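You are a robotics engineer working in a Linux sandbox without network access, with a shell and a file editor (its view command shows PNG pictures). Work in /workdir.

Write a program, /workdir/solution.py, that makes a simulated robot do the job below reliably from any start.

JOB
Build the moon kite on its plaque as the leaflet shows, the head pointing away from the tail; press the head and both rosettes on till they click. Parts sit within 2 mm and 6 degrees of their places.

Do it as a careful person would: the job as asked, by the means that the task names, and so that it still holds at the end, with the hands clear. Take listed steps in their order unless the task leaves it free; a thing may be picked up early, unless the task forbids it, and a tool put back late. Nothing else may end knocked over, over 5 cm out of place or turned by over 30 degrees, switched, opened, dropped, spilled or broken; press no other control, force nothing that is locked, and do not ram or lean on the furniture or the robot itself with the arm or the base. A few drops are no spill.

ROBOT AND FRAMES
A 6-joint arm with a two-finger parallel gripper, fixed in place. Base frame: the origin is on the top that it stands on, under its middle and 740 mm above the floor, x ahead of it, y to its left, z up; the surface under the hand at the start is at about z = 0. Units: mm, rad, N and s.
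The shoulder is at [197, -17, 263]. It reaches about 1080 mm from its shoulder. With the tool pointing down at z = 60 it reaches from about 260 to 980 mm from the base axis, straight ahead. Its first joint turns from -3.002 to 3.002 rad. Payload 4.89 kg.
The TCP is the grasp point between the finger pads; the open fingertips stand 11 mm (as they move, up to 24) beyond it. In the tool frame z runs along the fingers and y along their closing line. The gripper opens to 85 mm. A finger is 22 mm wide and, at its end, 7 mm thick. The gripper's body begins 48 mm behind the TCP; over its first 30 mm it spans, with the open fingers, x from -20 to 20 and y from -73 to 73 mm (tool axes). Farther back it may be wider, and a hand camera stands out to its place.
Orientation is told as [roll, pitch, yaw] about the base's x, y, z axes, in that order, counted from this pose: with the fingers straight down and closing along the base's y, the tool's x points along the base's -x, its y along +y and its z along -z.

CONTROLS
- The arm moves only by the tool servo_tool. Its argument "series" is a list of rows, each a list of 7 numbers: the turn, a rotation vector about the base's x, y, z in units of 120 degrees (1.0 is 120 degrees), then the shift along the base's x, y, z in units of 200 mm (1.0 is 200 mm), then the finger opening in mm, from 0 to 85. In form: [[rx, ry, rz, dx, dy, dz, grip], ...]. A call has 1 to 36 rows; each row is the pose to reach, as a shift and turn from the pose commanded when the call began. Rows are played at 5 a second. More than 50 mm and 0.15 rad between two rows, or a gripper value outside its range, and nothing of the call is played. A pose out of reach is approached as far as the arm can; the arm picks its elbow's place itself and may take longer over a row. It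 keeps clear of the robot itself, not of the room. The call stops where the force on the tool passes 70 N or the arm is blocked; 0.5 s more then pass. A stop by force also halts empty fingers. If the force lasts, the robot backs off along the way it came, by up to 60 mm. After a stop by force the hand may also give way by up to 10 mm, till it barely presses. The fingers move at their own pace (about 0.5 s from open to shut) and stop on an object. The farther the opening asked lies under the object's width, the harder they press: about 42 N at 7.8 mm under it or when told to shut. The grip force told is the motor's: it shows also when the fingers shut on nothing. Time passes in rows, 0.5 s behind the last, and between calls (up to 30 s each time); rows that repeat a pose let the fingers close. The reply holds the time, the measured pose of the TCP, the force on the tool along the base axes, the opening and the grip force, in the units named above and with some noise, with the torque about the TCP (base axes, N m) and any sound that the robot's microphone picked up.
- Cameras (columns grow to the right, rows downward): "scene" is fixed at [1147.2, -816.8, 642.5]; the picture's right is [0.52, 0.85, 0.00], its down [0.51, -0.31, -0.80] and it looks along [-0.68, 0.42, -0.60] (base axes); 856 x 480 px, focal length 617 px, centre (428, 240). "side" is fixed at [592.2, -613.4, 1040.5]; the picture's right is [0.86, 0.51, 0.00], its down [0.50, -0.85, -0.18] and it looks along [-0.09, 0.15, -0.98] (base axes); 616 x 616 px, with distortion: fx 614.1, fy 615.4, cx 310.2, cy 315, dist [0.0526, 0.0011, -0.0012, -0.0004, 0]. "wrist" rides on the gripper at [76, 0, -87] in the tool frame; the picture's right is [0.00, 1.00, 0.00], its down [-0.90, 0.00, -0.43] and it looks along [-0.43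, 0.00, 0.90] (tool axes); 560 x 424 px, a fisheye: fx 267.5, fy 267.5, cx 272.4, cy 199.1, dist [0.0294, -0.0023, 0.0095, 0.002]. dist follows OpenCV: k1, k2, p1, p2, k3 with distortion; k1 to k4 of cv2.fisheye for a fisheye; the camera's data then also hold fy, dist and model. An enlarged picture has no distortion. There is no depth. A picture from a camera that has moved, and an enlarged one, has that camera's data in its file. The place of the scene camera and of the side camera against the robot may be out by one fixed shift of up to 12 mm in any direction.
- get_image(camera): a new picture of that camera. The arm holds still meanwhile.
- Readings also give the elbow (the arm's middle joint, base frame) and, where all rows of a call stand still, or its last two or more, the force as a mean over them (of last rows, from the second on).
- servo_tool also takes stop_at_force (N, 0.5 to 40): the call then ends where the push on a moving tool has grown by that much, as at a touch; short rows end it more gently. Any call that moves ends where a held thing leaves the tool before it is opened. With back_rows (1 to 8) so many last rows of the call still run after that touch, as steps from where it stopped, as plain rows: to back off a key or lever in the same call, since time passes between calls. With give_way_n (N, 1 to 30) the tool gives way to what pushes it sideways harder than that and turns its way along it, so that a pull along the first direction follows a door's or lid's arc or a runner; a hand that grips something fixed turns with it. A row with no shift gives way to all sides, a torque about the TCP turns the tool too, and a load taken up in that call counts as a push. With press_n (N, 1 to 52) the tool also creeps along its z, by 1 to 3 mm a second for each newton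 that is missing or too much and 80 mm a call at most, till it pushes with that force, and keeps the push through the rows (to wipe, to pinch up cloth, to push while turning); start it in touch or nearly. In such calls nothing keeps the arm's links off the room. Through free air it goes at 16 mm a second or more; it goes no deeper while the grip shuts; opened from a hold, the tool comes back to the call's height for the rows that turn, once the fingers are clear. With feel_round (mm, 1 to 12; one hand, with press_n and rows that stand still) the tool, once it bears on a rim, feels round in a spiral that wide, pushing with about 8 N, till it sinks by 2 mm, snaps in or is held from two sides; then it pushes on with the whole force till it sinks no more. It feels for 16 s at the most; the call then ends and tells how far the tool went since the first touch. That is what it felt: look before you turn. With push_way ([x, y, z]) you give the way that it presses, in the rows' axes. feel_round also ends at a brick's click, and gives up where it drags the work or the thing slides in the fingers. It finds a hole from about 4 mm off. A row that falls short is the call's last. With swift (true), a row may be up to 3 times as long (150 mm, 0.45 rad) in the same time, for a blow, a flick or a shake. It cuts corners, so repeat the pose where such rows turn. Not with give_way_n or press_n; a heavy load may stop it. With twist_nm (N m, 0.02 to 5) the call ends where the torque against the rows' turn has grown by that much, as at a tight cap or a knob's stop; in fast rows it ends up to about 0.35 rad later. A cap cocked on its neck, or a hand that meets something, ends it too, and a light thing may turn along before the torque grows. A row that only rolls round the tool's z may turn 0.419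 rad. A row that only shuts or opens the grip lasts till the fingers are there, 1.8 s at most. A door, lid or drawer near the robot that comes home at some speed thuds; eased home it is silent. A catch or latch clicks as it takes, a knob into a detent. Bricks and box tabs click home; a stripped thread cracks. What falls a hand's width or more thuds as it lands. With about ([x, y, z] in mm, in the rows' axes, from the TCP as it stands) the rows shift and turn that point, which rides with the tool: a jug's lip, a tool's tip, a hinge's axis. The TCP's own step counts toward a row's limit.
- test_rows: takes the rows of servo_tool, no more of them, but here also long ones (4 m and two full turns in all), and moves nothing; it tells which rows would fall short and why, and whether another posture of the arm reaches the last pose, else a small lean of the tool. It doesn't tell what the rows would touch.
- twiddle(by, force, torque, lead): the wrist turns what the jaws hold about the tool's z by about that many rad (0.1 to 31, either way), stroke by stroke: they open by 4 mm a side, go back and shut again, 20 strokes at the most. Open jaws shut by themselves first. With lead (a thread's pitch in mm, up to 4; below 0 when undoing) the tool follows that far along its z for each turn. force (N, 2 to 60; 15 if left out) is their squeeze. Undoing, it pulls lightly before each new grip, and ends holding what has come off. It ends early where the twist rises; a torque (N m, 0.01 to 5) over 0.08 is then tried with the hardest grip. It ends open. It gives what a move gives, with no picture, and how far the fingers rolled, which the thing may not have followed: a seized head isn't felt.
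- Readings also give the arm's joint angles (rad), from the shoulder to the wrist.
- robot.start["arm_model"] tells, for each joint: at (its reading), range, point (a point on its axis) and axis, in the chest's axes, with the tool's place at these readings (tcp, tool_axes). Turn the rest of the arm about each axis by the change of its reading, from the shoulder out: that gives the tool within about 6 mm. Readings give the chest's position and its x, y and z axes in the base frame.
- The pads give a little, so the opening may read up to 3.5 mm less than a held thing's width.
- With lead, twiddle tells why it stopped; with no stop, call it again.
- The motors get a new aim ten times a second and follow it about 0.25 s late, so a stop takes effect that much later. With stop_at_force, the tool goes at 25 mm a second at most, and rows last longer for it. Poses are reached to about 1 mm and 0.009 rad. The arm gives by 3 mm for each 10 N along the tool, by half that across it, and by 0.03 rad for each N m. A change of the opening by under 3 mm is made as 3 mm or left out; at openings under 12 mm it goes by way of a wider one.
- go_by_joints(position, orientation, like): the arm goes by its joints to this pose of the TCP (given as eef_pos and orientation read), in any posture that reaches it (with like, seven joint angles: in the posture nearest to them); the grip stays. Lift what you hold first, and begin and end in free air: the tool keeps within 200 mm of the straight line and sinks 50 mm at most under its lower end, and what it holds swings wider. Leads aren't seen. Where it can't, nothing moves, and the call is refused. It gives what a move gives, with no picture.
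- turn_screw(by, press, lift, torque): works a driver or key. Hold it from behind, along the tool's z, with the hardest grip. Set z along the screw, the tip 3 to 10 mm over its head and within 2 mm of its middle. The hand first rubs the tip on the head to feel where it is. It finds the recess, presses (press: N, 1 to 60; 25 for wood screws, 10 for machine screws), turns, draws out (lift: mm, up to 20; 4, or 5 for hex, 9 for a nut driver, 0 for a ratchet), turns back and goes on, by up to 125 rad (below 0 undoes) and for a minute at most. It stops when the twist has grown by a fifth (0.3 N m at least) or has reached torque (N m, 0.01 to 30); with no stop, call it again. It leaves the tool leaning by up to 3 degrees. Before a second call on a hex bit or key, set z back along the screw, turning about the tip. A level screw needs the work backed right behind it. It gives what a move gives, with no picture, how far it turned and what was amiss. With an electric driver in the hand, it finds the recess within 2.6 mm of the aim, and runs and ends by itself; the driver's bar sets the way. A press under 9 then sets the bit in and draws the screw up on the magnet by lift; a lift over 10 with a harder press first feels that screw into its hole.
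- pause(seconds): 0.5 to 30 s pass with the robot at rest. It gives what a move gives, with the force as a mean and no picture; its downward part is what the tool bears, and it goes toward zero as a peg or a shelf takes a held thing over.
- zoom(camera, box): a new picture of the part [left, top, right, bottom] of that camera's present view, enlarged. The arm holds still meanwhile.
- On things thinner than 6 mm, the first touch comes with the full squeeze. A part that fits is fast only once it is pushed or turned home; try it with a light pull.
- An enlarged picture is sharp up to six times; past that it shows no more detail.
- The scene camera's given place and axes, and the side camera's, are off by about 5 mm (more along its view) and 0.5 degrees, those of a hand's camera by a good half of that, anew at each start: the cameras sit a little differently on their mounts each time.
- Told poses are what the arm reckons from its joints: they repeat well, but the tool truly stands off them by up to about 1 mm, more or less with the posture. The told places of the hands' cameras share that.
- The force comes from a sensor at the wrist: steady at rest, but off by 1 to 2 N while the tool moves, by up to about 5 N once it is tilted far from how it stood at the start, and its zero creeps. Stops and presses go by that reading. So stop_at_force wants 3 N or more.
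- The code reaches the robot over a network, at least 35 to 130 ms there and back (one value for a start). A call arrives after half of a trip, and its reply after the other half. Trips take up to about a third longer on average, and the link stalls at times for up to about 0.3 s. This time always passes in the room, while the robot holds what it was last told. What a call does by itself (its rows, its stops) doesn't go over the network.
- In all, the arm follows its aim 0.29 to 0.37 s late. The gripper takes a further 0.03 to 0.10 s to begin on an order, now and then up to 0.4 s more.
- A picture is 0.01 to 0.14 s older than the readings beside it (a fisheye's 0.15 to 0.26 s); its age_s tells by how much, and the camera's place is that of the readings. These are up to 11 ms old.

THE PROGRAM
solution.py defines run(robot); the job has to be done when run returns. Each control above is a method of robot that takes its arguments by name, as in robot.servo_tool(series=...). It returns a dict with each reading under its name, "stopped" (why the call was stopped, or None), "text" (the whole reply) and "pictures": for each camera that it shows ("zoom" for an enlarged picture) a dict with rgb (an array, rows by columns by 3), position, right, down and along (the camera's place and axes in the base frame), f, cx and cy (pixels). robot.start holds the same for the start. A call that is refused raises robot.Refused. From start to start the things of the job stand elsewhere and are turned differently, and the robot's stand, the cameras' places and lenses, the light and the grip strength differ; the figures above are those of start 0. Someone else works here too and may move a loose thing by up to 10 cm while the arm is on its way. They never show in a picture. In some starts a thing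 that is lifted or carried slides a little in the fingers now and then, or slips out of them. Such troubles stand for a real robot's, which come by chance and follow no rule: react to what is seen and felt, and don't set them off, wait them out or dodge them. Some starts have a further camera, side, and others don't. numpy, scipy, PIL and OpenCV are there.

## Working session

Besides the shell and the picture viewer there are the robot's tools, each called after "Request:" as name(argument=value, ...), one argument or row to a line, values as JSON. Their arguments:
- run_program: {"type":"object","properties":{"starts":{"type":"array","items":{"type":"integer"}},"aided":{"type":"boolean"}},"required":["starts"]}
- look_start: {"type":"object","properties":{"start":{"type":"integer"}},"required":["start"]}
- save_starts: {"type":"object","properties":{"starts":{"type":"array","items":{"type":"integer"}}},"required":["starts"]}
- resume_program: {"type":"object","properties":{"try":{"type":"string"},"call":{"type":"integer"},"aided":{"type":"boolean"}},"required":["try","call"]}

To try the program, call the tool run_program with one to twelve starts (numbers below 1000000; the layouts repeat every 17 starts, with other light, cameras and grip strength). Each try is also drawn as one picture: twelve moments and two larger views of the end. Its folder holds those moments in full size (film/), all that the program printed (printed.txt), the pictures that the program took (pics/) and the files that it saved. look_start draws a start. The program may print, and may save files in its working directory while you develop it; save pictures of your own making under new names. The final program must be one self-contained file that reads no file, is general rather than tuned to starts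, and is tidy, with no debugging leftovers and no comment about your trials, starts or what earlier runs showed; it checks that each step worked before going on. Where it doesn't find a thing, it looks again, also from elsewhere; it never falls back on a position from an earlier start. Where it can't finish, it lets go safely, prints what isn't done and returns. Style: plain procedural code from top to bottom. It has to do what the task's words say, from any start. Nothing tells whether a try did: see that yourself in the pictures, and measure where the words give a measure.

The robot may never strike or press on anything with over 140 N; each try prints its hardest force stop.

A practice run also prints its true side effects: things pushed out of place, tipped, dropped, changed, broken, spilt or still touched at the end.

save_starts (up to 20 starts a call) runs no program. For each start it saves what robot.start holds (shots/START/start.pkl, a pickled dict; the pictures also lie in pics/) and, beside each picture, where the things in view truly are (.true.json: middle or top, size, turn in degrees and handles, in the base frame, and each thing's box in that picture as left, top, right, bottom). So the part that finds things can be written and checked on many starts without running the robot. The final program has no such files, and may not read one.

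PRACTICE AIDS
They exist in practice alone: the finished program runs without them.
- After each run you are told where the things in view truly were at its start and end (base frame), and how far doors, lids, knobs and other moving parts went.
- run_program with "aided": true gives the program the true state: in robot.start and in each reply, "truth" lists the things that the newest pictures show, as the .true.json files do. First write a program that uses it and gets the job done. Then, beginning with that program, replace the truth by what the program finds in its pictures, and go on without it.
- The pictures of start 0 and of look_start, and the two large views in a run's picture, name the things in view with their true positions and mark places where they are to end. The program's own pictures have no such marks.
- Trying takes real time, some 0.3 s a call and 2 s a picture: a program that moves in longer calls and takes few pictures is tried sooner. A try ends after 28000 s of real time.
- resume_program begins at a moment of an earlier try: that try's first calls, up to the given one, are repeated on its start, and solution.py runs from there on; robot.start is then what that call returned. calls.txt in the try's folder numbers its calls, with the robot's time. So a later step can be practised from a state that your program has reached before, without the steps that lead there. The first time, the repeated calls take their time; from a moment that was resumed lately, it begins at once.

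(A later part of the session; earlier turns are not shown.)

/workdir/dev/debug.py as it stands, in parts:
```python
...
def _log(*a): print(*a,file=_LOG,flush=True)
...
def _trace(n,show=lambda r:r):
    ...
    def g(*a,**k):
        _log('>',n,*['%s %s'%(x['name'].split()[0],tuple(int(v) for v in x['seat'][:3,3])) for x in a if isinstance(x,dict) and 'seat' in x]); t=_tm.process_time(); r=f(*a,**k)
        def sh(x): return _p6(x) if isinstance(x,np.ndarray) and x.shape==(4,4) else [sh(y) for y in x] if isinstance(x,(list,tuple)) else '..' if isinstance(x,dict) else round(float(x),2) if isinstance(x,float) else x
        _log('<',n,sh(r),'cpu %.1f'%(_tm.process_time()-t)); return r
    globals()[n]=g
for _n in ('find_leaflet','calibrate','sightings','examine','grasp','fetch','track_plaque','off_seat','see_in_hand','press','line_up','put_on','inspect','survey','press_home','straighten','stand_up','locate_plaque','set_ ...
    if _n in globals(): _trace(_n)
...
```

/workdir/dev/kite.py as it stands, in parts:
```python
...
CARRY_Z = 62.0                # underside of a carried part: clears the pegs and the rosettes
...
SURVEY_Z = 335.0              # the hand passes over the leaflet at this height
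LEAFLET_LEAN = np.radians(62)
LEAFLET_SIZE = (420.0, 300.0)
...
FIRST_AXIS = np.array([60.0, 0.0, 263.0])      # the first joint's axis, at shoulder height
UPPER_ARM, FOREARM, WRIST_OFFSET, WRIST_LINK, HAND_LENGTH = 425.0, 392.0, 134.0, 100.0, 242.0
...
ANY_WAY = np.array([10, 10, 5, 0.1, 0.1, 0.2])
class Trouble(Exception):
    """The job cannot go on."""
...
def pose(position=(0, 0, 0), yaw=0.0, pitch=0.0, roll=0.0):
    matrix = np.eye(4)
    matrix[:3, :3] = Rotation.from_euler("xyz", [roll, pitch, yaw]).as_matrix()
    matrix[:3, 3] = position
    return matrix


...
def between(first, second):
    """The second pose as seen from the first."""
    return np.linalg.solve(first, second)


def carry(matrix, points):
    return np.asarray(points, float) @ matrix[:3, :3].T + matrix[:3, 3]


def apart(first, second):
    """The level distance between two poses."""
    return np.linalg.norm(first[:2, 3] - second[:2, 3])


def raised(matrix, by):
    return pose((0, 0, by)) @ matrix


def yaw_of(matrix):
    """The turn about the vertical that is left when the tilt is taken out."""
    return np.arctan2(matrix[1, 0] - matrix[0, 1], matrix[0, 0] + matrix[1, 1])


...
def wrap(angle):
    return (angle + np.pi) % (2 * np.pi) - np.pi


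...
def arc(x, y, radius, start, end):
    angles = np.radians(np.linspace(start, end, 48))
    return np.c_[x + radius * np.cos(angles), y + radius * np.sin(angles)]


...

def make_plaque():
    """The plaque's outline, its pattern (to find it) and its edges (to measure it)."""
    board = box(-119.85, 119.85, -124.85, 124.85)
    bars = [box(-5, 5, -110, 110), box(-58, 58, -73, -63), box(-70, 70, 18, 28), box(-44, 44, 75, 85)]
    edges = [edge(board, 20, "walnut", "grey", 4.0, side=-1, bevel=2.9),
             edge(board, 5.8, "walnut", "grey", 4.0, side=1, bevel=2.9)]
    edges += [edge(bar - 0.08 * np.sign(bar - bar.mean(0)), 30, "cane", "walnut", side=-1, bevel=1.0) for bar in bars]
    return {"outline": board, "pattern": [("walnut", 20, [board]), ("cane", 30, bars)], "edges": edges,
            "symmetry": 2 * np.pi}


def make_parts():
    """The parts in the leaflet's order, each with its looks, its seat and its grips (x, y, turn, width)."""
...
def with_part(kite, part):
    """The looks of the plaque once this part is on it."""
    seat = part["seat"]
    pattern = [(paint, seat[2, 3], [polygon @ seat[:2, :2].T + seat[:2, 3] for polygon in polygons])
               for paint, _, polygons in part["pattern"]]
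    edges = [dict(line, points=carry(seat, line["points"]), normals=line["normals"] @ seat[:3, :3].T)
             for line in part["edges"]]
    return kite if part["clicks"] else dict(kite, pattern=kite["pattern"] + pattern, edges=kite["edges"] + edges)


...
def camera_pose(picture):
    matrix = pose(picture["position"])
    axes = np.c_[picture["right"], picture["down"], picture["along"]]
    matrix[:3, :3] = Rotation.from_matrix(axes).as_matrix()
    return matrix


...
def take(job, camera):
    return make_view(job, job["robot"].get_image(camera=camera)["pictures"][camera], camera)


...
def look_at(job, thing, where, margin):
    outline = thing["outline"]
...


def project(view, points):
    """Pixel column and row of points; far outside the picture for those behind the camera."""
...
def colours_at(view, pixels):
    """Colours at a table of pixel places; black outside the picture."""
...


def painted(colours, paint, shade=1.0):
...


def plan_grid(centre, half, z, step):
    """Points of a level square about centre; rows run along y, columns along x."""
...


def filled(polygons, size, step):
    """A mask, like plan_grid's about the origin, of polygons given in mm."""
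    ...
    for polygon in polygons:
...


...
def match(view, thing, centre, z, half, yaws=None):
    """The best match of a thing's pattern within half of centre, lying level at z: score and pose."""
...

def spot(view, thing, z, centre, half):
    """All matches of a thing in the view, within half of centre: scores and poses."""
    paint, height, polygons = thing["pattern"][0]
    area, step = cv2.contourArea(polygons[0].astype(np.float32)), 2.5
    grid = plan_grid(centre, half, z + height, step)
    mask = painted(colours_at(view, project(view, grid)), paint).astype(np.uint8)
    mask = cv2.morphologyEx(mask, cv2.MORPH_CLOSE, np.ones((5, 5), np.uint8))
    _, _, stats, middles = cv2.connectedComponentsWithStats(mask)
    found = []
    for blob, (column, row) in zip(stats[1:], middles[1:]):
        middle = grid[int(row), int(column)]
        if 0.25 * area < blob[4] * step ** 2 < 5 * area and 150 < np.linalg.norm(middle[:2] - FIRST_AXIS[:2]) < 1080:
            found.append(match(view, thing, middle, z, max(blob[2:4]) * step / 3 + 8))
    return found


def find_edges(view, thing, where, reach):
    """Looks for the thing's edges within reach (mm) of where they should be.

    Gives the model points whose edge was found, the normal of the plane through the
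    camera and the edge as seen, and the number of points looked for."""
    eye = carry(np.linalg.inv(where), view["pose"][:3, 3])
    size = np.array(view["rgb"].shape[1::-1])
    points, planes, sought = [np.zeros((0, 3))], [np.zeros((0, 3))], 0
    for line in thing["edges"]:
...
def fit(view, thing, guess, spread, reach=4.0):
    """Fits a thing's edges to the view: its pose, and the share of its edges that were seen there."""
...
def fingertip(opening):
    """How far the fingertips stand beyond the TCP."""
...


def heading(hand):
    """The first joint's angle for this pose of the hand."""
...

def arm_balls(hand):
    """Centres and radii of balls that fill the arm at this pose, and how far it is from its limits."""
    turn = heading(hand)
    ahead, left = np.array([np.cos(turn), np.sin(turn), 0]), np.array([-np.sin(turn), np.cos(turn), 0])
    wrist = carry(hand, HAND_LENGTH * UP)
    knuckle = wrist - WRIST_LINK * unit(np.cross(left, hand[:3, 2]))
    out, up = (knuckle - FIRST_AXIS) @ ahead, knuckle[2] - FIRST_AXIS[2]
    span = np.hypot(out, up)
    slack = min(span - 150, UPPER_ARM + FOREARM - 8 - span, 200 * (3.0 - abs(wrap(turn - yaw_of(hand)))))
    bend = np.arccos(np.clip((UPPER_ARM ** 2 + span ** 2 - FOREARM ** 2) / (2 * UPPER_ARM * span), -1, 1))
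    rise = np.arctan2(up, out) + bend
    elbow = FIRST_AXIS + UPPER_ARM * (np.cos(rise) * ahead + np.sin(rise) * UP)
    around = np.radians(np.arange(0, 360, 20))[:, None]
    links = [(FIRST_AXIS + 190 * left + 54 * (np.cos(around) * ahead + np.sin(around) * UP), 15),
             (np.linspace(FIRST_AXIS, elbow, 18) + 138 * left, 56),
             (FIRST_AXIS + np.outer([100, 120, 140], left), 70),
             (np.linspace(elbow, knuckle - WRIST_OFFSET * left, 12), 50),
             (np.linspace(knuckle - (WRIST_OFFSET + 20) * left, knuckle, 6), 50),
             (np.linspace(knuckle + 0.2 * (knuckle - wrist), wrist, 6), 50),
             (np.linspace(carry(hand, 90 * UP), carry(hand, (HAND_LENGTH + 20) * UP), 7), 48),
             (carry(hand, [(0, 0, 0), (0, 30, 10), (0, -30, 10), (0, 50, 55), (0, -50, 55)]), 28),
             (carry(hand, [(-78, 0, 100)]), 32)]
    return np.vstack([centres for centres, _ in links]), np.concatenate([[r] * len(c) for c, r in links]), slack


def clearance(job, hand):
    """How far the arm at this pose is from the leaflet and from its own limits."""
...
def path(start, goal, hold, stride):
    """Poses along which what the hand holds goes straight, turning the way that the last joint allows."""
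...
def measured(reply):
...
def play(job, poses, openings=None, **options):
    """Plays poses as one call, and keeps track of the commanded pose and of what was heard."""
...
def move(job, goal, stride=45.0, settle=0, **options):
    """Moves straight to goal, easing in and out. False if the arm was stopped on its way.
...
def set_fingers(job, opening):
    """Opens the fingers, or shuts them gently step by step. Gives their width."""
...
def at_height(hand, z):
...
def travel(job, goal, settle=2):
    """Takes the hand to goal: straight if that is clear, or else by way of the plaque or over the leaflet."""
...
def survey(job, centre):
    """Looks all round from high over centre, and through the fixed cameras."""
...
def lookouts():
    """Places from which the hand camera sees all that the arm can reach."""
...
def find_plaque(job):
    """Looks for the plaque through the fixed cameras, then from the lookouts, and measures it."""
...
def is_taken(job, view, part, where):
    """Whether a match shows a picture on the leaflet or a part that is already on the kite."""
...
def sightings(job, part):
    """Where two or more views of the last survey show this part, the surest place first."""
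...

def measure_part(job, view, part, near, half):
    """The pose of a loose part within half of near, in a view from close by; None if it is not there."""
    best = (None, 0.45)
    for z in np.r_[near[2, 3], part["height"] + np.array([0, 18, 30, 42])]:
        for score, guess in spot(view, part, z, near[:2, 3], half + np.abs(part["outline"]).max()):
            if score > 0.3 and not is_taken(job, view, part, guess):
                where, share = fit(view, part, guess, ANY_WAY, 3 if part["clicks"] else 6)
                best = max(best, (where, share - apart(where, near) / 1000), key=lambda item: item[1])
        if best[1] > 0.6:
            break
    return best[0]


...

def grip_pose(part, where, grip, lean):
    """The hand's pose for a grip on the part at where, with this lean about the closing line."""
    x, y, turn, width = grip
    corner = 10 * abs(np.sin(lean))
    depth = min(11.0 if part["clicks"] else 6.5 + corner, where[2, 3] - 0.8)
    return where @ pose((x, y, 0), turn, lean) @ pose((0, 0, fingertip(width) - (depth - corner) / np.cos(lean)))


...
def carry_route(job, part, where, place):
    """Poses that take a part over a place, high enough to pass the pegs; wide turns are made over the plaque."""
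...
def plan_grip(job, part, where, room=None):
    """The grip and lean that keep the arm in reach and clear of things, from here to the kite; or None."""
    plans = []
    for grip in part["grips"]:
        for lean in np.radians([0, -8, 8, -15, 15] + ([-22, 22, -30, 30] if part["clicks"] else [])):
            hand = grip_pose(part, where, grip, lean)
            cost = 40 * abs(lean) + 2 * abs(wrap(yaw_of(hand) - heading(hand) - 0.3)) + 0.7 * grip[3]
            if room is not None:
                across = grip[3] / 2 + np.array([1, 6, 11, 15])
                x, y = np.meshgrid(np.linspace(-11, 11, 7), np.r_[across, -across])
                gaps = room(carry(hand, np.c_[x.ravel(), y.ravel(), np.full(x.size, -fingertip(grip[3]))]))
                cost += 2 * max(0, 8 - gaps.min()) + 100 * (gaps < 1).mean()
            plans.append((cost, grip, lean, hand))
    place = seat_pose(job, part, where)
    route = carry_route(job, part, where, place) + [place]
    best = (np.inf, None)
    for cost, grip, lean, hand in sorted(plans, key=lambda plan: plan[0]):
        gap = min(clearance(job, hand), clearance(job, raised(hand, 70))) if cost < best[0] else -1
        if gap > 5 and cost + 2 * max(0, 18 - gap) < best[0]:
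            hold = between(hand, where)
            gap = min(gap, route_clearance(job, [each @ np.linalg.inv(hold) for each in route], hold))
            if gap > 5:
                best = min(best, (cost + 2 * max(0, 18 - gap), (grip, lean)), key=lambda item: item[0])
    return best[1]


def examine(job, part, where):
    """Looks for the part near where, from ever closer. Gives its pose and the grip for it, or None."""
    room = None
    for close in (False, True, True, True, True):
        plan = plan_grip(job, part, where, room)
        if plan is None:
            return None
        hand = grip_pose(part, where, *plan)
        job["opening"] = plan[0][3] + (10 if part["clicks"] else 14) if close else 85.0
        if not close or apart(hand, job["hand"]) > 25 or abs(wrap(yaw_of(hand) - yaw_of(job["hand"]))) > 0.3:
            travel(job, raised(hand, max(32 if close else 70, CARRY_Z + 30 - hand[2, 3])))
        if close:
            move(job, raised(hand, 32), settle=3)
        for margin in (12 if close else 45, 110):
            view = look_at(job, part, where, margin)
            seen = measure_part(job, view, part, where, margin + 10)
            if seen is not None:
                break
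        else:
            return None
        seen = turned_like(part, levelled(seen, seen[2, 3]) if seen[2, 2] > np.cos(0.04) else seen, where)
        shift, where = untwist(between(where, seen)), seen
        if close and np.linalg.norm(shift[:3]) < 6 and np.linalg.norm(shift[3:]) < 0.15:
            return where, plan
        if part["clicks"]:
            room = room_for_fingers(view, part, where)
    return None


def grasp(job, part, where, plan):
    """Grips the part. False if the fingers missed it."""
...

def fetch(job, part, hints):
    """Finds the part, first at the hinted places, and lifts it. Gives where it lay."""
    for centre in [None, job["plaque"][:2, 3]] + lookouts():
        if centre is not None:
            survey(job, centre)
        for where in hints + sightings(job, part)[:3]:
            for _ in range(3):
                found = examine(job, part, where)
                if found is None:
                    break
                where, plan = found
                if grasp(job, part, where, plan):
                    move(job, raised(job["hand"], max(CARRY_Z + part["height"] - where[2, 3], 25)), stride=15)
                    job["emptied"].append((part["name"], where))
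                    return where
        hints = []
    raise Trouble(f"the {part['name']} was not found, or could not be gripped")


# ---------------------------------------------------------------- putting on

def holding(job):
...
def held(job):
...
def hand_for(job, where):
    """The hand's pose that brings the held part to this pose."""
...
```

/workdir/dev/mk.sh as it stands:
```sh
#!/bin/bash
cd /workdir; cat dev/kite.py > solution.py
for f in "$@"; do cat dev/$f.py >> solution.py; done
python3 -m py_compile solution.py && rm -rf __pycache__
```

View /workdir/v/sheet.png

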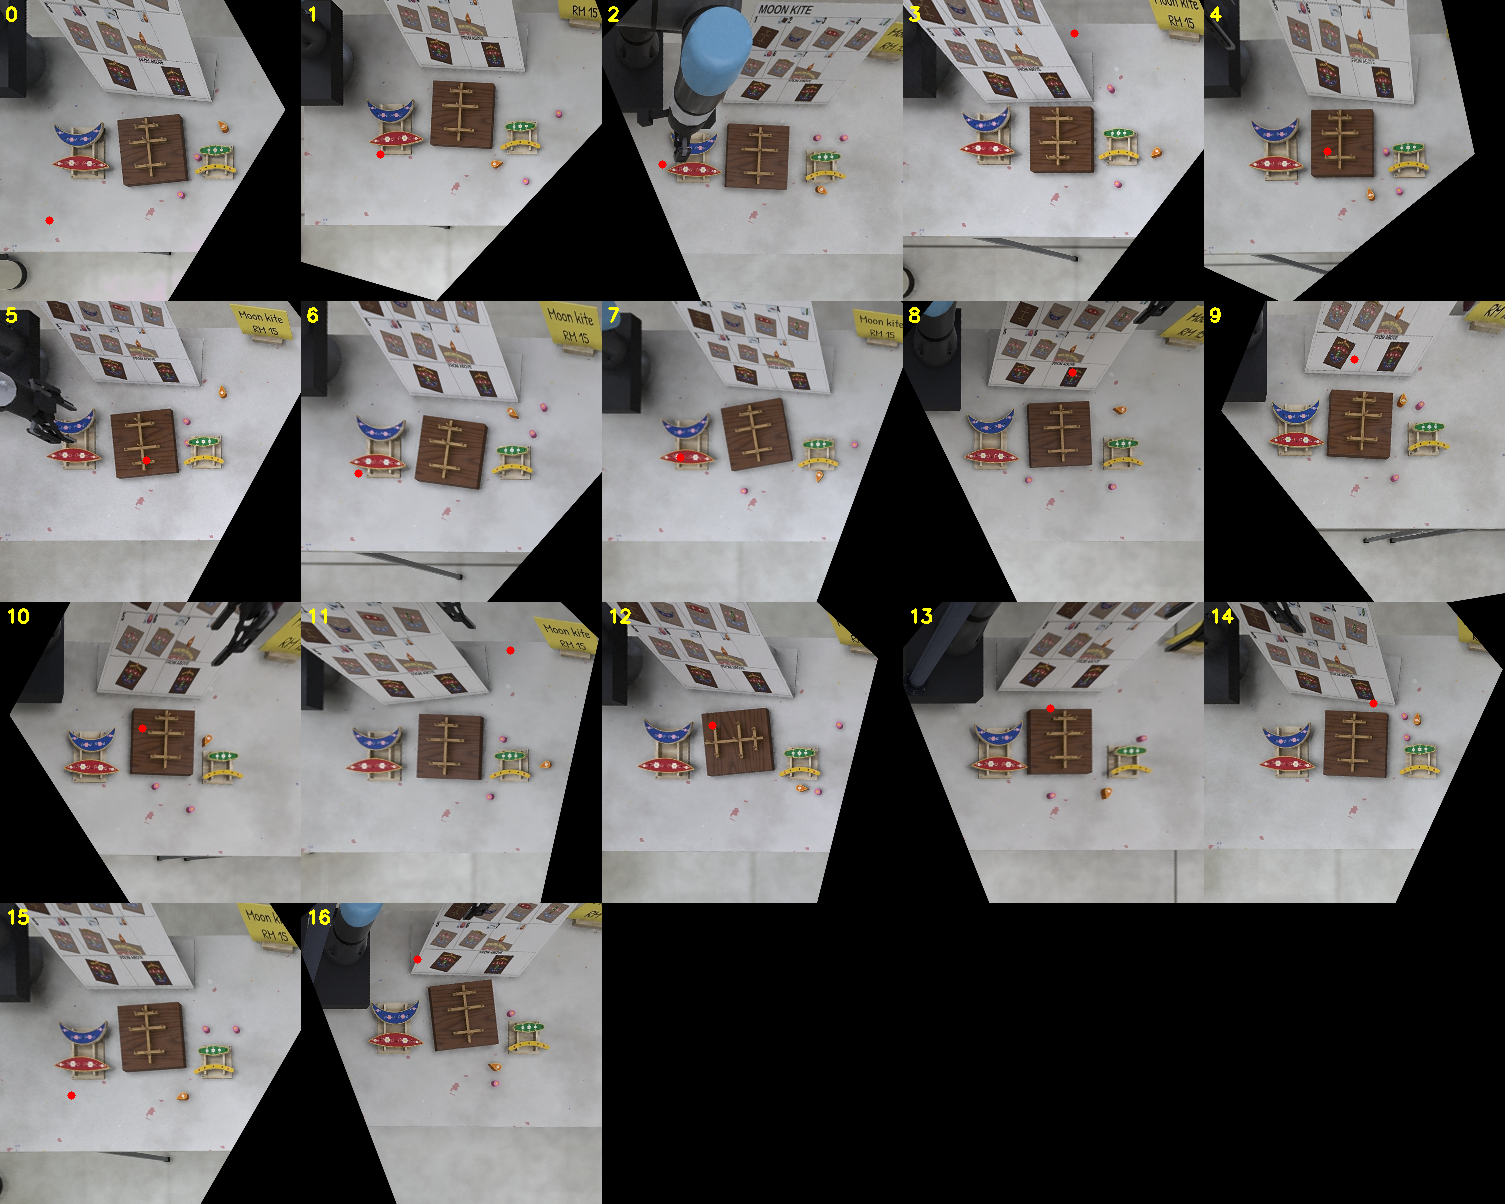

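```bash
cd /workdir && python3 - <<'EOF'
s=open('dev/kite.py').read()

# relief of the kite
s=s.replace('''def make_plaque():
    """The plaque's outline, its pattern (to find it) and its edges (to measure it)."""''','''def make_plaque():
    """The plaque's outline, its pattern (to find it), its edges (to measure it) and its solids (top, outline)."""''')
s=s.replace('''    return {"outline": board, "pattern": [("walnut", 20, [board]), ("cane", 30, bars)], "edges": edges,
            "symmetry": 2 * np.pi}''','''    pegs = [(0, -80, 51), (0, 18, 51), (0, 84, 45)] + [(side * x, y, 39) for x, y in ((48, -68), (60, 23), (34, 80))
                                                       for side in (-1, 1)]
    solids = [(20, board)] + [(30, bar) for bar in bars] + [(z, arc(x, y, 3, 0, 352.5)) for x, y, z in pegs]
    return {"outline": board, "pattern": [("walnut", 20, [board]), ("cane", 30, bars)], "edges": edges,
            "solids": solids, "symmetry": 2 * np.pi}''')
s=s.replace('''    seat = part["seat"]
    pattern =''','''    seat = part["seat"]
    kite = dict(kite, solids=kite["solids"] + [(seat[2, 3], part["outline"] @ seat[:2, :2].T + seat[:2, 3])])
    pattern =''')

old=s[s.index('def spot(view'):s.index('def find_edges')]
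new='''def patches(view, paint, z, centre, half, step, shade=1.0):
    """The patches of a paint within half of centre, as if they lay at height z: the points and area of each."""
    grid = plan_grid(centre, half, z, step)
    mask = painted(colours_at(view, project(view, grid)), paint, shade).astype(np.uint8)
    mask = cv2.morphologyEx(mask, cv2.MORPH_CLOSE, np.ones((5, 5), np.uint8))
    _, labels, stats, _ = cv2.connectedComponentsWithStats(mask)
    areas = stats[:, cv2.CC_STAT_AREA] * step ** 2
    return [(grid[labels == label], areas[label]) for label in np.flatnonzero(areas > 20) if label > 0]


def area_of(polygon):
    return cv2.contourArea(polygon.astype(np.float32))


def spot(view, thing, z, centre, half):
    """All matches of a thing in the view, within half of centre: scores and poses."""
    paint, height, polygons = thing["pattern"][0]
    found = []
    for points, area in patches(view, paint, z + height, centre, half, 2.5):
        middle = points.mean(0)
        if 0.25 < area / area_of(polygons[0]) < 5 and 150 < np.linalg.norm(middle[:2] - FIRST_AXIS[:2]) < 1080:
            found.append(match(view, thing, middle, z, np.ptp(points, axis=0).max() / 3 + 9))
    return found


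'''
s=s.replace(old,new)

s=s.replace('''    slack = min(span - 150, UPPER_ARM + FOREARM - 8 - span, 200 * (3.0 - abs(wrap(turn - yaw_of(hand)))))
''','''    slack = min(span - 150, UPPER_ARM + FOREARM - 8 - span, knuckle[2] - 120, 200 * (3.0 - abs(wrap(turn - yaw_of(hand)))))
''')

old=s[s.index('def measure_part('):s.index('def grip_pose')]
new='''def face_up(view, part, where):
    """Whether the part's print shows at this pose."""
    points, _, sought = find_edges(view, {"edges": part["edges"][:1]}, where, 0.6)
    return len(points) > 0.3 * sought


def measure_part(job, view, part, near, half):
    """The pose of a loose part within half of near, in a view from close by; None if it is not there face up."""
    best = (None, 0.45)
    for z in np.r_[near[2, 3], part["height"] + np.array([0, 18, 30, 42])]:
        for score, guess in spot(view, part, z, near[:2, 3], half + np.abs(part["outline"]).max()):
            if score > 0.3 and not is_taken(job, view, part, guess):
                where, share = fit(view, part, guess, ANY_WAY, 3 if part["clicks"] else 6)
                if face_up(view, part, where):
                    best = max(best, (where, share - apart(where, near) / 1000), key=lambda item: item[1])
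        if best[1] > 0.6:
            break
    return best[0]


# ---------------------------------------------------------------- picking up

def room_round(views, centre, half, z, ground, own=None):
    """A function that gives the distance of points from all that is not the ground's paint, or within the own points."""
    grid = plan_grid(centre, half, z, 1.0)
    clutter = np.ones(grid.shape[:2], bool)
    for view in views:
        pixels = project(view, grid)
        colours = cv2.GaussianBlur(colours_at(view, pixels), (0, 0), 1.0)
        clutter &= ~painted(colours, ground, 0.5)
        if own is not None:
            mask = np.zeros(view["rgb"].shape[:2], np.float32)
            cv2.fillConvexPoly(mask, cv2.convexHull(project(view, own).astype(np.int32)), 1.0)
            clutter &= colours_at({"rgb": mask}, pixels) == 0
    clutter = cv2.morphologyEx(clutter.astype(np.uint8), cv2.MORPH_OPEN, np.ones((3, 3), np.uint8))
    distance = cv2.distanceTransform(1 - clutter, cv2.DIST_L2, 5)

    def room(points):
        return map_coordinates(distance, (points[:, :2] - centre[:2] + half).T[::-1], order=1, mode="nearest")
    return room


def room_for_fingers(view, outline, where, height):
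    """The room round a part with this outline and height, on the table or on the plaque's board."""
    own = np.vstack([np.c_[1.15 * outline, np.full(len(outline), z)] for z in (1, -height)])
    ground = "walnut" if where[2, 3] > height + 12 else "grey"
    return room_round([view], where[:2, 3], 60, where[2, 3] - height / 2, ground, carry(where, own))


def crowding(room, hand, width):
    """A cost for what is in the way of the open fingers."""
    across = width / 2 + np.array([1, 6, 11, 15])
    x, y = np.meshgrid(np.linspace(-11, 11, 7), np.r_[across, -across])
    gaps = room(carry(hand, np.c_[x.ravel(), y.ravel(), np.full(x.size, -fingertip(width))]))
    return 2 * max(0, 8 - gaps.min()) + 100 * (gaps < 1).mean()


'''
s=s.replace(old,new)
s=s.replace('''            if room is not None:
                across = grip[3] / 2 + np.array([1, 6, 11, 15])
                x, y = np.meshgrid(np.linspace(-11, 11, 7), np.r_[across, -across])
                gaps = room(carry(hand, np.c_[x.ravel(), y.ravel(), np.full(x.size, -fingertip(grip[3]))]))
                cost += 2 * max(0, 8 - gaps.min()) + 100 * (gaps < 1).mean()
            plans.append((cost, grip, lean, hand))''','''            plans.append((cost + (crowding(room, hand, grip[3]) if room else 0), grip, lean, hand))''')
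s=s.replace('''room = room_for_fingers(view, part, where)''','''room = room_for_fingers(view, part["outline"], where, part["height"])''')

old=s[s.index('def fetch(job'):s.index('# ---------------------------------------------------------------- putting on')]
new='''def take_up(job, part, where):
    """Grips and lifts the part, if it lies face up near where. Gives where it lay, or None."""
    for _ in range(2):
        found = examine(job, part, where)
        if found is None:
            break
        where, plan = found
        if grasp(job, part, where, plan):
            move(job, raised(job["hand"], max(CARRY_Z + part["height"] - where[2, 3], 25)), stride=15)
            job["emptied"].append((part["name"], where))
            return where
    return None


def fetch(job, part, hints):
    """Finds the part, first at the hinted places, and lifts it. Gives where it lay."""
    for centre in [None, job["plaque"][:2, 3], job["plaque"][:2, 3]] + lookouts():
        if centre is not None:
            survey(job, centre)
        places = sightings(job, part)[:3] + hints if centre is not None else hints + sightings(job, part)[:3]
        for where in places:
            lay = take_up(job, part, where)
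            if lay is not None:
                return lay
        for where in places if part["clicks"] and centre is not None else []:
            where = put_right(job, part, where)
            lay = None if where is None else take_up(job, part, where)
            if lay is not None:
                return lay
    raise Trouble(f"the {part['name']} was not found, or could not be gripped")


# ---------------------------------------------------------------- righting a small part that has fallen

def relief(job):
    """A function that gives the height of the plaque, and of what is on it, under points."""
    heights = np.max([top * filled([outline], 401, 1.0) for top, outline in job["kite"]["solids"]], axis=0)

    def height(points):
        return map_coordinates(heights, carry(np.linalg.inv(job["plaque"]), points)[:, 1::-1].T + 200, order=0)
    return height


def camera_over(job, point):
    """Takes the hand camera straight over a point, with the hand turned as little as may be."""
    hands = [pose((point[0], point[1], 130), yaw_of(job["hand"]) + turn) @ pose(job["mount"][:3, 3] * [-1, -1, 0])
             for turn in np.radians([0, 45, -45, 90, -90, 135, -135, 180])]
    travel(job, max(hands, key=lambda hand: min(clearance(job, hand), 20)))


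def look_down(job, part, near):
    """The part's outline as seen from straight above, however it lies: the view, its middle and the outline; or None."""
    paint, middle = part["pattern"][0][0], near[:3, 3]
    for half in (130, 40):
        camera_over(job, middle)
        z = relief(job)(middle[None])[0] + part["height"]
        view = take(job, "wrist") if half > 40 else look_at(job, part, pose((middle[0], middle[1], z)), 25)
        found = [points for points, area in patches(view, paint, z, middle, half, 0.7, 0.6)
                 if 0.4 < area / area_of(part["outline"]) < 1.8 and not is_taken(job, view, part, pose(points.mean(0)))]
        if not found:
            return None
        points = min(found, key=lambda each: np.linalg.norm(each.mean(0) - middle))
        middle = points.mean(0)
    return view, pose(middle), (points - middle)[:, :2]


def shows_print(view, where):
    return any(patches(view, "yellow", where[2, 3], where[:2, 3], 30, 0.7))


def pinches(where, points):
    """The ways to pinch a patch of points between opposite sides: a frame at the fingertips, and the width."""
    found = []
    for turn in np.radians(np.arange(0, 360, 6)):
        x, y = (points @ pose(yaw=turn)[:2, :2]).T
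        sides = [x[np.abs(y - end) < 1.2] for end in (y.min(), y.max())]
        first, last = max(side.min() for side in sides), min(side.max() for side in sides)
        if first < last:
            found.append((where @ pose(yaw=turn) @ pose(((first + last) / 2, (y.min() + y.max()) / 2, 0)), np.ptp(y)))
    return found


def plan_pinch(job, room, ways, lean, lowest):
    """Of these ways to pinch, the one that goes deepest and has most room: the hand's pose and the width; or None."""
    height, plans = relief(job), []
    for frame, width in ways:
        x, y = np.meshgrid(np.arange(-12.5, 13, 2.5), np.linspace(-1, 1, 25) * (width / 2 + 15))
        for aside in (0, -3, 3, -6, 6):
            tips = frame @ pose((aside, 0, 0))
            floor = height(carry(tips, np.c_[x.ravel(), y.ravel(), np.zeros(x.size)])).max()
            hand = at_height(tips, floor + lowest) @ pose(pitch=lean) @ pose((0, 0, fingertip(width)))
            cost = 8 * floor + 2 * abs(aside) + 0.3 * width + crowding(room, hand, width)
            plans.append((cost + abs(wrap(yaw_of(hand) - heading(hand))), hand, width))
    for _, hand, width in sorted(plans, key=lambda plan: plan[0]):
        if min(clearance(job, hand), clearance(job, raised(hand, 70))) > 8:
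            return hand, width
    return None


def pinch(job, hand, width):
    """Pinches what lies between the fingers at this pose, or as deep as they get, and lifts it. False if they missed."""
    job["opening"] = width + 12
    travel(job, raised(hand, 60))
    move(job, hand @ pose((0, 0, 25)))
    if not move(job, hand, stride=4, stop_at_force=4):
        move(job, raised(job["hand"], 2))
    gripped = abs(set_fingers(job, min(width, 24) - 14) - width) < 8 and holding(job)
    if gripped:
        job["hold"] = pose((0, 0, -fingertip(width)))
    else:
        set_fingers(job, width + 12)
    move(job, at_height(job["hand"], CARRY_Z + 45), stride=15)
    return gripped


def bare_place(job):
    """A place on the bare table beside the plaque, turned so that the hand can lean over it."""
    room = room_round(job["survey"][:3], job["plaque"][:2, 3], 400, 0, "grey")
    points = plan_grid(job["plaque"][:2, 3], 240, 0, 20).reshape(-1, 3)
    costs = np.linalg.norm(points - job["plaque"][:3, 3], axis=1) / 4 - np.minimum(room(points), 100)
    for point in points[np.argsort(costs)[:60]]:
        for turn in (0, -0.8, 0.8, -1.57, 1.57):
            place = pose(point, heading(pose(point)) + turn)
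            tilts = [pose(), pose(pitch=STROKE[1]), pose(roll=ROLL)]
            if min(clearance(job, place @ tilt @ pose((0, 0, 40))) for tilt in tilts) > 25:
                return place
    raise Trouble("no bare place was found on the table")


def lay_down(job, place, tilt):
    """Carries what is pinched to a place, tilts it, lowers it till it touches and lets go."""
    for frame in (at_height(place, held(job)[2, 3]), raised(place, 40), raised(place, 40) @ tilt):
        if holding(job):
            move(job, hand_for(job, frame), stride=25)
    if holding(job) and move(job, hand_for(job, raised(place, -2) @ tilt), stride=4, stop_at_force=4):
        raise Trouble("the table was not felt")
    job["hold"] = None
    move(job, raised(job["hand"], 1))
    set_fingers(job, job["reply"]["grip_width"] + 8)
    move(job, job["hand"] @ pose((0, 0, 35)), stride=8)
    move(job, raised(job["hand"], 60))


def put_right(job, part, near):
    """Takes a small part that has fallen to a bare place and turns it face up there. Gives where it is, or None.

    One that lies face down is tipped on its side; one on its side is tipped on its back."""
    place = bare_place(job)
    for _ in range(7):
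        seen = look_down(job, part, near)
        if seen is None:
            return None
        view, near, points = seen
        ways, lean, lowest, tilt = pinches(near, points), 0.0, 1.5, pose()
        if not ways:
            return None
        narrow, wide = min(width for _, width in ways), max(width for _, width in ways)
        if apart(near, place) < 45 and narrow < 20:
            ways, lowest, tilt = [way for way in ways if way[1] < narrow + 1.5], 14.0, pose(roll=ROLL)
            camera_over(job, carry(ways[0][0], (0, 70, 0)))
            toward = ways[0][0][:3, 1] * (1 if shows_print(look_at(job, part, near, 20), near) else -1)
            ways = [way for way in ways if way[0][:3, 1] @ toward > 0]
        elif apart(near, place) < 45:
            if shows_print(view, near):
                return near
            ways, lean, lowest = [way for way in ways if way[1] > wide - 1.5], STROKE[0], 6.5
            tilt = pose(pitch=STROKE[1])
        plan = plan_pinch(job, room_for_fingers(view, points, near, part["height"]), ways, lean, lowest)
        if plan is None:
            return None
        if pinch(job, *plan):
            lay_down(job, place, tilt)
            near = job["hand"] @ pose((0, 0, -60)) if apart(job["hand"], place) > 60 else place
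    return None


'''
s=s.replace(old,new)
s=s.replace('''LEAFLET_LEAN =''','''STROKE = np.radians([-30, 55])     # leans about the closing line that tip a part from its face to its side
ROLL = np.radians(45)         # a lean across the closing line that tips it from its side to its back
LEAFLET_LEAN =''')
open('dev/kite.py','w').write(s)
d=open('dev/debug.py').read()
d=d.replace("'straighten','stand_up',","'straighten','put_right','look_down','shows_print','plan_pinch','pinch','bare_place','lay_down',")
d=d.replace("'..' if isinstance(x,dict)","'..' if isinstance(x,dict) or isinstance(x,np.ndarray) and x.size>16")
open('dev/debug.py','w').write(d)
EOF
cat > dev/exp1.py <<'EOF'


# ======== experiment: tumble the small parts round ========
def _run(robot):
    hand, parts = measured(robot.start), make_parts()
    job = {"robot": robot, "reply": robot.start, "hand": hand, "readings": 5, "opening": 85.0, "hold": None,
           "mount": between(hand, camera_pose(robot.start["pictures"]["wrist"])), "mount_error": np.eye(4),
           "fixed_cameras": [camera for camera in robot.start["pictures"] if camera != "wrist"], "white": {},
           "kite": make_plaque(), "plaque": None, "leaflet": None, "margin": 0.0, "survey": [], "done": [],
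           "emptied": [], "clicked": False}
    find_plaque(job)
    for part in (parts[3],parts[6]):
      try:
        survey(job, job["plaque"][:2,3])
        place=bare_place(job)
        lay=fetch(job,part,[])
        job["hold"]=pose((0,0,-24)); lay_down(job,place,pose())
        # face up -> side
        view,near,points=look_down(job,part,place); ways=pinches(near,points); wide=max(w for _,w in ways)
        plan=plan_pinch(job,room_for_fingers(view,points,near,14),[w for w in ways if w[1]>wide-1.5],STROKE[0],6.5)
        pinch(job,*plan); lay_down(job,place,pose(pitch=STROKE[1]))
        # side -> face down
        view,near,points=look_down(job,part,place); ways=pinches(near,points); narrow=min(w for _,w in ways); _log('narrow',narrow)
        ways=[w for w in ways if w[1]<narrow+1.5 and w[0][:3,1]@place[:3,0]<0]
        plan=plan_pinch(job,room_for_fingers(view,points,near,14),ways,0,14)
        pinch(job,*plan); lay_down(job,place,pose(roll=ROLL))
        print(part['name'],put_right(job,part,place))
      except Exception: print(_tb.format_exc())
EOF
dev/mk.sh debug exp1 && echo ok
```

```text
ok
```

Request:
run_program(
  starts=[104],
)

```text
start 104: the program ran to its end; ended at 404 s after 234 calls; force stops 0; side effects: none; picture: runs/013_start104/film.png
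truly, at the start (base frame, mm): kite plaque middle [530.0, -364.0, 26.0], turned -2.0 degrees; crescent tail middle [278.0, -314.0, 21.0], turned -2.0 degrees; kite wing middle [280.0, -416.0, 21.0], turned -2.0 degrees; humming bow middle [790.0, -437.0, 21.0], turned 2.0 degrees; waist piece middle [790.0, -367.0, 21.0], turned 92.0 degrees; rosette middle [877.0, -287.0, 7.0], turned -134.0 degrees; rosette middle [772.0, -286.0, 7.0], turned 78.0 degrees; kite head middle [788.0, -496.0, 7.0], turned -125.0 degrees
truly, at the end (base frame, mm): kite plaque middle [530.0, -364.0, 26.0], turned -2.0 degrees; crescent tail middle [278.0, -314.0, 21.0], turned -2.0 degrees; kite wing middle [280.0, -416.0, 21.0], turned -2.0 degrees; humming bow middle [790.0, -437.0, 21.0], turned 2.0 degrees; waist piece middle [790.0, -367.0, 21.0], turned 92.0 degrees; rosette middle [877.0, -287.0, 7.0], turned -134.0 degrees; rosette middle [403.0, -580.0, 7.0], turned -3.0 degrees; kite head middle [328.0, -187.0, 7.0], turned -126.0 degrees; leaflet middle [608.0, -53.0, 133.0], turned -1.0 degrees
rosette [[   1.      0.      0.    403.9 ]
 [   0.      1.      0.   -580.03]
 [   0.      0.      1.     14.  ]
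 [   0.      0.      0.      1.  ]]
head [[   1.      0.      0.    324.91]
 [   0.      1.      0.   -184.74]
 [   0.      0.      1.     14.  ]
 [   0.      0.      0.      1.  ]]
n: fetch 2, put_on False 0, descents 0, survey 3, press_home 0, snaps 0, stops 11, leant 0, lost 0 set()
```

```bash
cd /workdir && grep -E "^< (put_right|look_down|shows_print|plan_pinch|pinch|bare_place)|STOP|narrow|heard" runs/013_start104/log.txt | cut -c1-190; cat > dev/zs.py <<'EOF'
import sys,cv2,glob,numpy as np,os
# contact sheet of zoom pictures from call a to b
d=sys.argv[1]; a,b=int(sys.argv[2]),int(sys.argv[3]); S=int(os.environ.get('S',280)); ims=[]
for p in sorted(glob.glob(d+'/pics/*_%s.png'%os.environ.get('K','zoom')),key=lambda p:int(os.path.basename(p).split('_')[0])):
    n=int(os.path.basename(p).split('_')[0])
    if a<=n<=b:
        im=cv2.imread(p); k=S/max(im.shape[:2]); im=cv2.resize(im,None,fx=k,fy=k,interpolation=cv2.INTER_AREA)
        c=np.zeros((S,S,3),np.uint8); c[:im.shape[0],:im.shape[1]]=im[:S,:S]; cv2.putText(c,str(n),(3,18),0,.6,(255,255,0),2); ims.append(c)
w=min(len(ims),1400//S)
while len(ims)%w: ims.append(0*ims[0])
cv2.imwrite('v/sheet.png',np.vstack([np.hstack(ims[i:i+w]) for i in range(0,len(ims),w)]))
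EOF
python3 dev/zs.py runs/013_start104 35 300
```

```text
< bare_place (409.61 -584.00 0.00 | 0.00 0.00 -116.28) cpu 0.3
  c36 servo_tool 12 {'stop_at_force': 4} t62 [409.7, -584.8, 32.5] [0.004, -0.002, -2.026] F [0.0, 0.0, 1.2] STOP stopped in row 11: the force on the tool changed by as much  g 23.5 38.7 
< look_down ['..', '(413.68 -586.32 14.00 | 0.00 0.00 0.00)', '..'] cpu 0.1
< plan_pinch ['(409.94 -574.70 27.38 | -0.00 -30.00 -72.00)', 23.03] cpu 0.1
< pinch True cpu 0.0
  c54 servo_tool 12 {'stop_at_force': 4} t91 [400.4, -601.4, 25.3] [-0.004, 0.961, -2.032] F [2.0, 0.6, 1.9] STOP stopped in row 10: the force on the tool changed by as much  g 24.1 40.3 
< look_down ['..', '(408.09 -581.78 14.00 | 0.00 0.00 0.00)', '..'] cpu 0.1
narrow 14.56346725798021
< plan_pinch ['(407.99 -581.84 38.37 | 0.00 0.00 -30.00)', 14.91] cpu 0.0
< pinch True cpu 0.0
  c71 servo_tool 12 {'stop_at_force': 4} t122 [394.3, -577.1, 34.5] [0.791, -0.003, -2.035] F [2.8, 1.6, 3.3] STOP stopped in row 9: the force on the tool changed by as much a g 12.9 42.0 
< bare_place (409.61 -584.00 0.00 | 0.00 0.00 -116.28) cpu 0.3
< look_down ['..', '(408.92 -584.56 14.00 | 0.00 0.00 0.00)', '..'] cpu 0.1
< shows_print False cpu 0.0
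< plan_pinch ['(405.12 -573.22 27.35 | -0.00 -30.00 -72.00)', 23.7] cpu 0.1
< pinch True cpu 0.0
  c89 servo_tool 12 {'stop_at_force': 4} t152 [400.5, -602.0, 25.6] [-0.002, 0.962, -2.028] F [2.8, 1.0, 2.6] STOP stopped in row 11: the force on the tool changed by as much  g 22.4 40.9 
< look_down ['..', '(407.92 -588.80 14.00 | 0.00 0.00 0.00)', '..'] cpu 0.1
< shows_print False cpu 0.0
< plan_pinch ['(407.56 -588.56 38.36 | 0.00 0.00 -30.00)', 14.56] cpu 0.0
< pinch True cpu 0.0
  c108 servo_tool 12 {'stop_at_force': 4} t185 [394.4, -576.3, 31.0] [0.784, 0.003, -2.033] F [2.8, 1.3, 2.8] STOP stopped in row 10: the force on the tool changed by as much  g 13.6 41.6 
< look_down ['..', '(403.90 -580.03 14.00 | 0.00 0.00 0.00)', '..'] cpu 0.1
< shows_print True cpu 0.0
< put_right (403.90 -580.03 14.00 | 0.00 0.00 0.00) cpu 0.8
< bare_place (329.61 -184.00 0.00 | 0.00 0.00 -58.55) cpu 0.4
  c138 servo_tool 12 {'stop_at_force': 4} t236 [329.5, -183.9, 26.0] [0.0, 0.002, -1.024] F [0.6, 1.0, 0.7] STOP stopped in row 12: the force on the tool changed by as much  g 27.5 38.1 
< look_down ['..', '(333.56 -185.81 14.00 | 0.00 0.00 0.00)', '..'] cpu 0.1
< plan_pinch ['(330.08 -194.64 26.10 | 0.00 -30.00 48.00)', 39.75] cpu 0.0
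< pinch True cpu 0.0
  c156 servo_tool 12 {'stop_at_force': 4} t269 [339.6, -199.7, 23.7] [-0.002, 0.958, -1.019] F [-0.6, 0.6, -0.2] STOP stopped in row 10: the force on the tool changed by as much  g 45.2 41.6
< look_down ['..', '(327.03 -187.88 14.00 | 0.00 0.00 0.00)', '..'] cpu 0.1
narrow 14.661404610069606
< plan_pinch ['(330.38 -185.71 38.37 | 0.00 0.00 30.00)', 14.66] cpu 0.0
< pinch True cpu 0.0
  c173 servo_tool 12 {'stop_at_force': 4} t300 [314.4, -193.0, 31.8] [0.791, 0.0, -1.024] F [3.4, 1.2, 2.8] STOP stopped in row 10: the force on the tool changed by as much  g 13.6 41.7 
< bare_place (329.61 -184.00 0.00 | 0.00 0.00 -58.55) cpu 0.4
< look_down ['..', '(323.78 -185.75 14.00 | 0.00 0.00 0.00)', '..'] cpu 0.1
< shows_print False cpu 0.0
< plan_pinch ['(333.83 -180.96 25.44 | 0.00 -30.00 -174.00)', 44.59] cpu 0.0
< pinch True cpu 0.0
  c188 servo_tool 19  t327 [331.7, -182.4, 109.7] [-0.209, -0.093, -1.888] F [-1.2, 0.5, 0.0] STOP stopped in row 11: the held thing left the tool; the command g 9.2 0.0 
< look_down ['..', '(321.64 -182.18 14.00 | 0.00 0.00 0.00)', '..'] cpu 0.1
< shows_print False cpu 0.0
< plan_pinch ['(308.80 -187.24 25.47 | -0.00 -30.00 36.00)', 44.36] cpu 0.0
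< pinch True cpu 0.1
  c207 servo_tool 12 {'stop_at_force': 4} t363 [338.9, -199.2, 29.9] [-0.002, 0.958, -1.026] F [-0.6, 0.0, 0.0] STOP stopped in row 9: the force on the tool changed by as much a g 45.2 40.9 
< look_down ['..', '(337.92 -181.47 14.00 | 0.00 0.00 0.00)', '..'] cpu 0.1
< shows_print True cpu 0.0
< plan_pinch ['(337.70 -181.65 38.36 | 0.00 0.00 30.00)', 14.25] cpu 0.0
< pinch True cpu 0.0
  c226 servo_tool 12 {'stop_at_force': 4} t395 [315.3, -193.2, 33.0] [0.787, -0.003, -1.018] F [2.4, 1.0, 3.5] STOP stopped in row 9: the force on the tool changed by as much a g 13.6 41.5 
< look_down ['..', '(324.91 -184.74 14.00 | 0.00 0.00 0.00)', '..'] cpu 0.1
< shows_print True cpu 0.0
< put_right (324.91 -184.74 14.00 | 0.00 0.00 0.00) cpu 1.0
```

View /workdir/v/sheet.png

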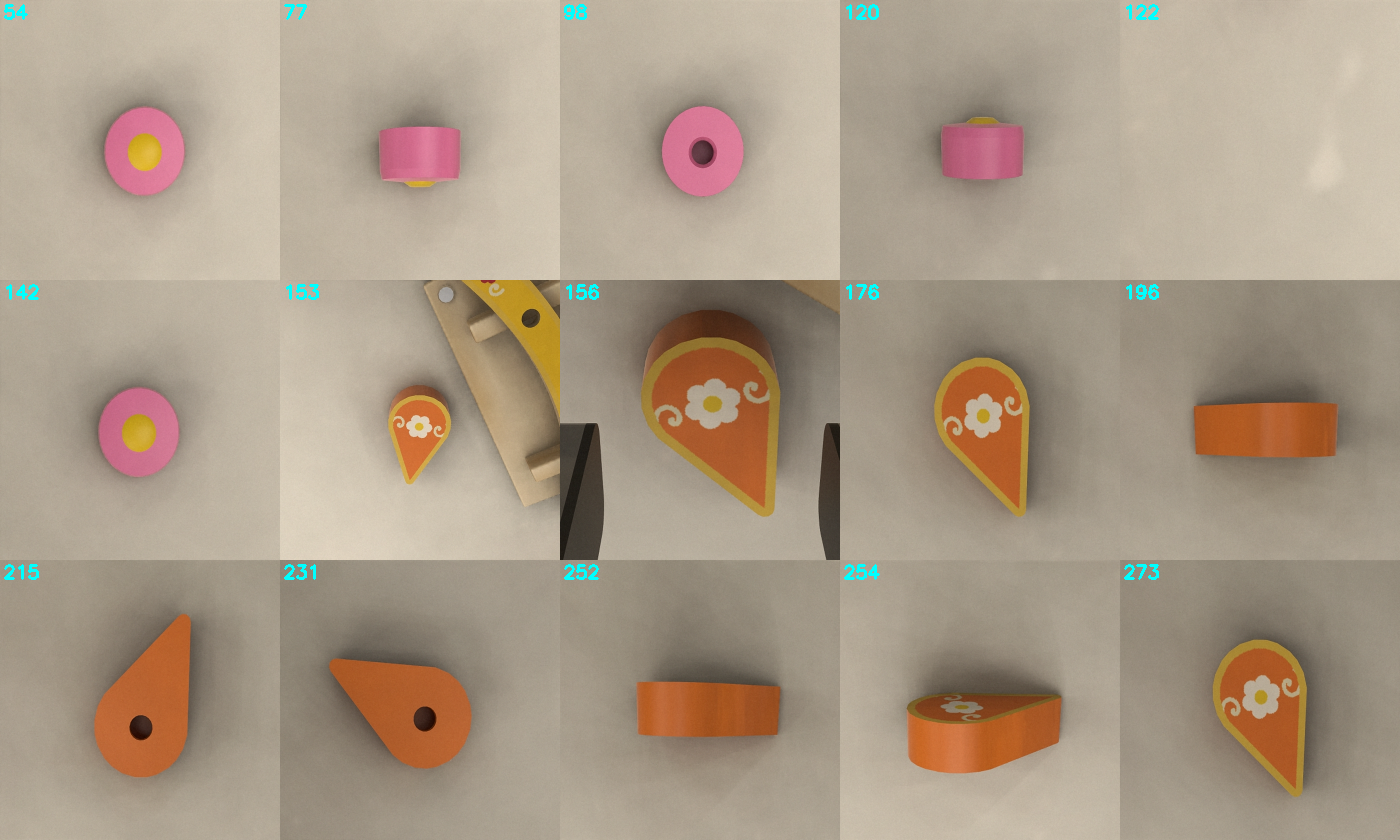

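```bash
cd /workdir && python3 - <<'EOF'
s=open('dev/kite.py').read()
old=s[s.index('def lay_down(job'):s.index('# ---------------------------------------------------------------- putting on')]
new='''def lay_down(job, place, tilt):
    """Carries what is pinched to a place, tilts it, lowers it till it touches and lets go. Gives where it was left."""
    for frame in (at_height(place, held(job)[2, 3]), raised(place, 40), raised(place, 40) @ tilt):
        if holding(job):
            move(job, hand_for(job, frame), stride=25)
    if holding(job) and move(job, hand_for(job, raised(place, -2) @ tilt), stride=4, stop_at_force=4):
        raise Trouble("the table was not felt")
    left, job["hold"] = held(job), None
    move(job, raised(job["hand"], 1))
    set_fingers(job, job["reply"]["grip_width"] + 8)
    move(job, job["hand"] @ pose((0, 0, 35)), stride=8)
    move(job, raised(job["hand"], 60))
    return left


def printed_side(job, part, frame):
    """The way that the print faces of a part that lies on its side across this frame's y."""
    hands = [raised(frame, 80) @ pose(yaw=turn) for turn in (-np.pi / 2, np.pi / 2)]
    travel(job, max(hands, key=lambda hand: clearance(job, hand)))
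    view = look_at(job, part, frame, 20)
    return (view["pose"] - frame)[:3, 3] * (1 if shows_print(view, frame) else -1)


def put_right(job, part, near):
    """Takes a small part that has fallen to a bare place and turns it face up there. Gives where it is, or None.

    One that lies face down is tipped on its side; one on its side is tipped on its back."""
    place = bare_place(job)
    for _ in range(7):
        seen = look_down(job, part, near)
        if seen is None:
            return None
        view, near, points = seen
        ways, lean, lowest, tilt = pinches(near, points), 0.0, 1.5, pose()
        widths = [width for _, width in ways]
        if apart(near, place) < 45 and min(widths) < 20:
            ways, lowest, tilt = [way for way in ways if way[1] < min(widths) + 1.5], 14.0, pose(roll=ROLL)
            facing = printed_side(job, part, ways[0][0])
            ways = [way for way in ways if way[0][:3, 1] @ facing > 0]
        elif apart(near, place) < 45:
            if shows_print(view, near):
                return near
            ways, lowest, tilt = [way for way in ways if way[1] > max(widths) - 1.5], 6.5, pose(pitch=STROKE[1])
            lean = STROKE[0]
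        plan = plan_pinch(job, room_for_fingers(view, points, near, part["height"]), ways, lean, lowest)
        if plan is None:
            return None
        if pinch(job, *plan):
            near = lay_down(job, place, tilt)
    return None


'''
s=s.replace(old,new)
open('dev/kite.py','w').write(s)
EOF
cat > dev/drop.py <<'EOF'


# ======== experiment: drop parts on the way ========
_DROPS={'rosette':2,'head':2}; _left={}; _rng=None; _story=[]
TRIES=12
_carry_to=carry_to
def carry_to(job, part, place):
    global _rng
    if _rng is None: _rng=np.random.default_rng(int(abs(job['plaque'][0,3])*1000))
    key=id(part); _left.setdefault(key,_DROPS.get(part['name'].split()[0],0))
    if _left[key]>0 and holding(job) and apart(held(job),place)>8:
        _left[key]-=1
        first,last=carry_route(job,part,held(job),place)[:2]
        move(job,hand_for(job,first),stride=25)
        poses=path(job['hand'],hand_for(job,last),job['hold'],25)
        k=int(_rng.integers(max(0,len(poses)-9),len(poses))); poses=(poses+[poses[-1]]*3)[:k+3]
        wide=job['reply']['grip_width']+10
        play(job,poses,[job['opening']]*k+[wide]*3); job['opening']=wide
        set_fingers(job,wide)
        at=between(job['plaque'],poses[k]@job['hold'])[:2,3]; _log('DROP',part['name'],at); return False
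    return _carry_to(job,part,place)
_run2=run
def run(robot):
    try: _run2(robot)
    except Exception: print(_tb.format_exc())
    out=[]
    for l in open('log.txt'):
        if l.startswith('DROP'): out.append(' |'+l[5]+l[l.index('['):].strip().replace('  ',' '))
        elif l.startswith('> put_right'): out.append('R')
        elif l.startswith('> survey'): out.append('s')
        elif l.startswith('< pinch'): out.append('p' if 'True' in l else 'x')
        elif l.startswith('< grasp'): out.append('g' if 'True' in l else 'X')
        elif l.startswith('< look_down None'): out.append('?')
        elif l.startswith('< put_on True'): out.append('+')
        elif 'left the tool' in l: out.append('~')
        elif 'its limit' in l or 'blocked' in l: out.append('!')
    print(''.join(out))
EOF
dev/mk.sh debug drop && echo ok
```

```text
ok
```

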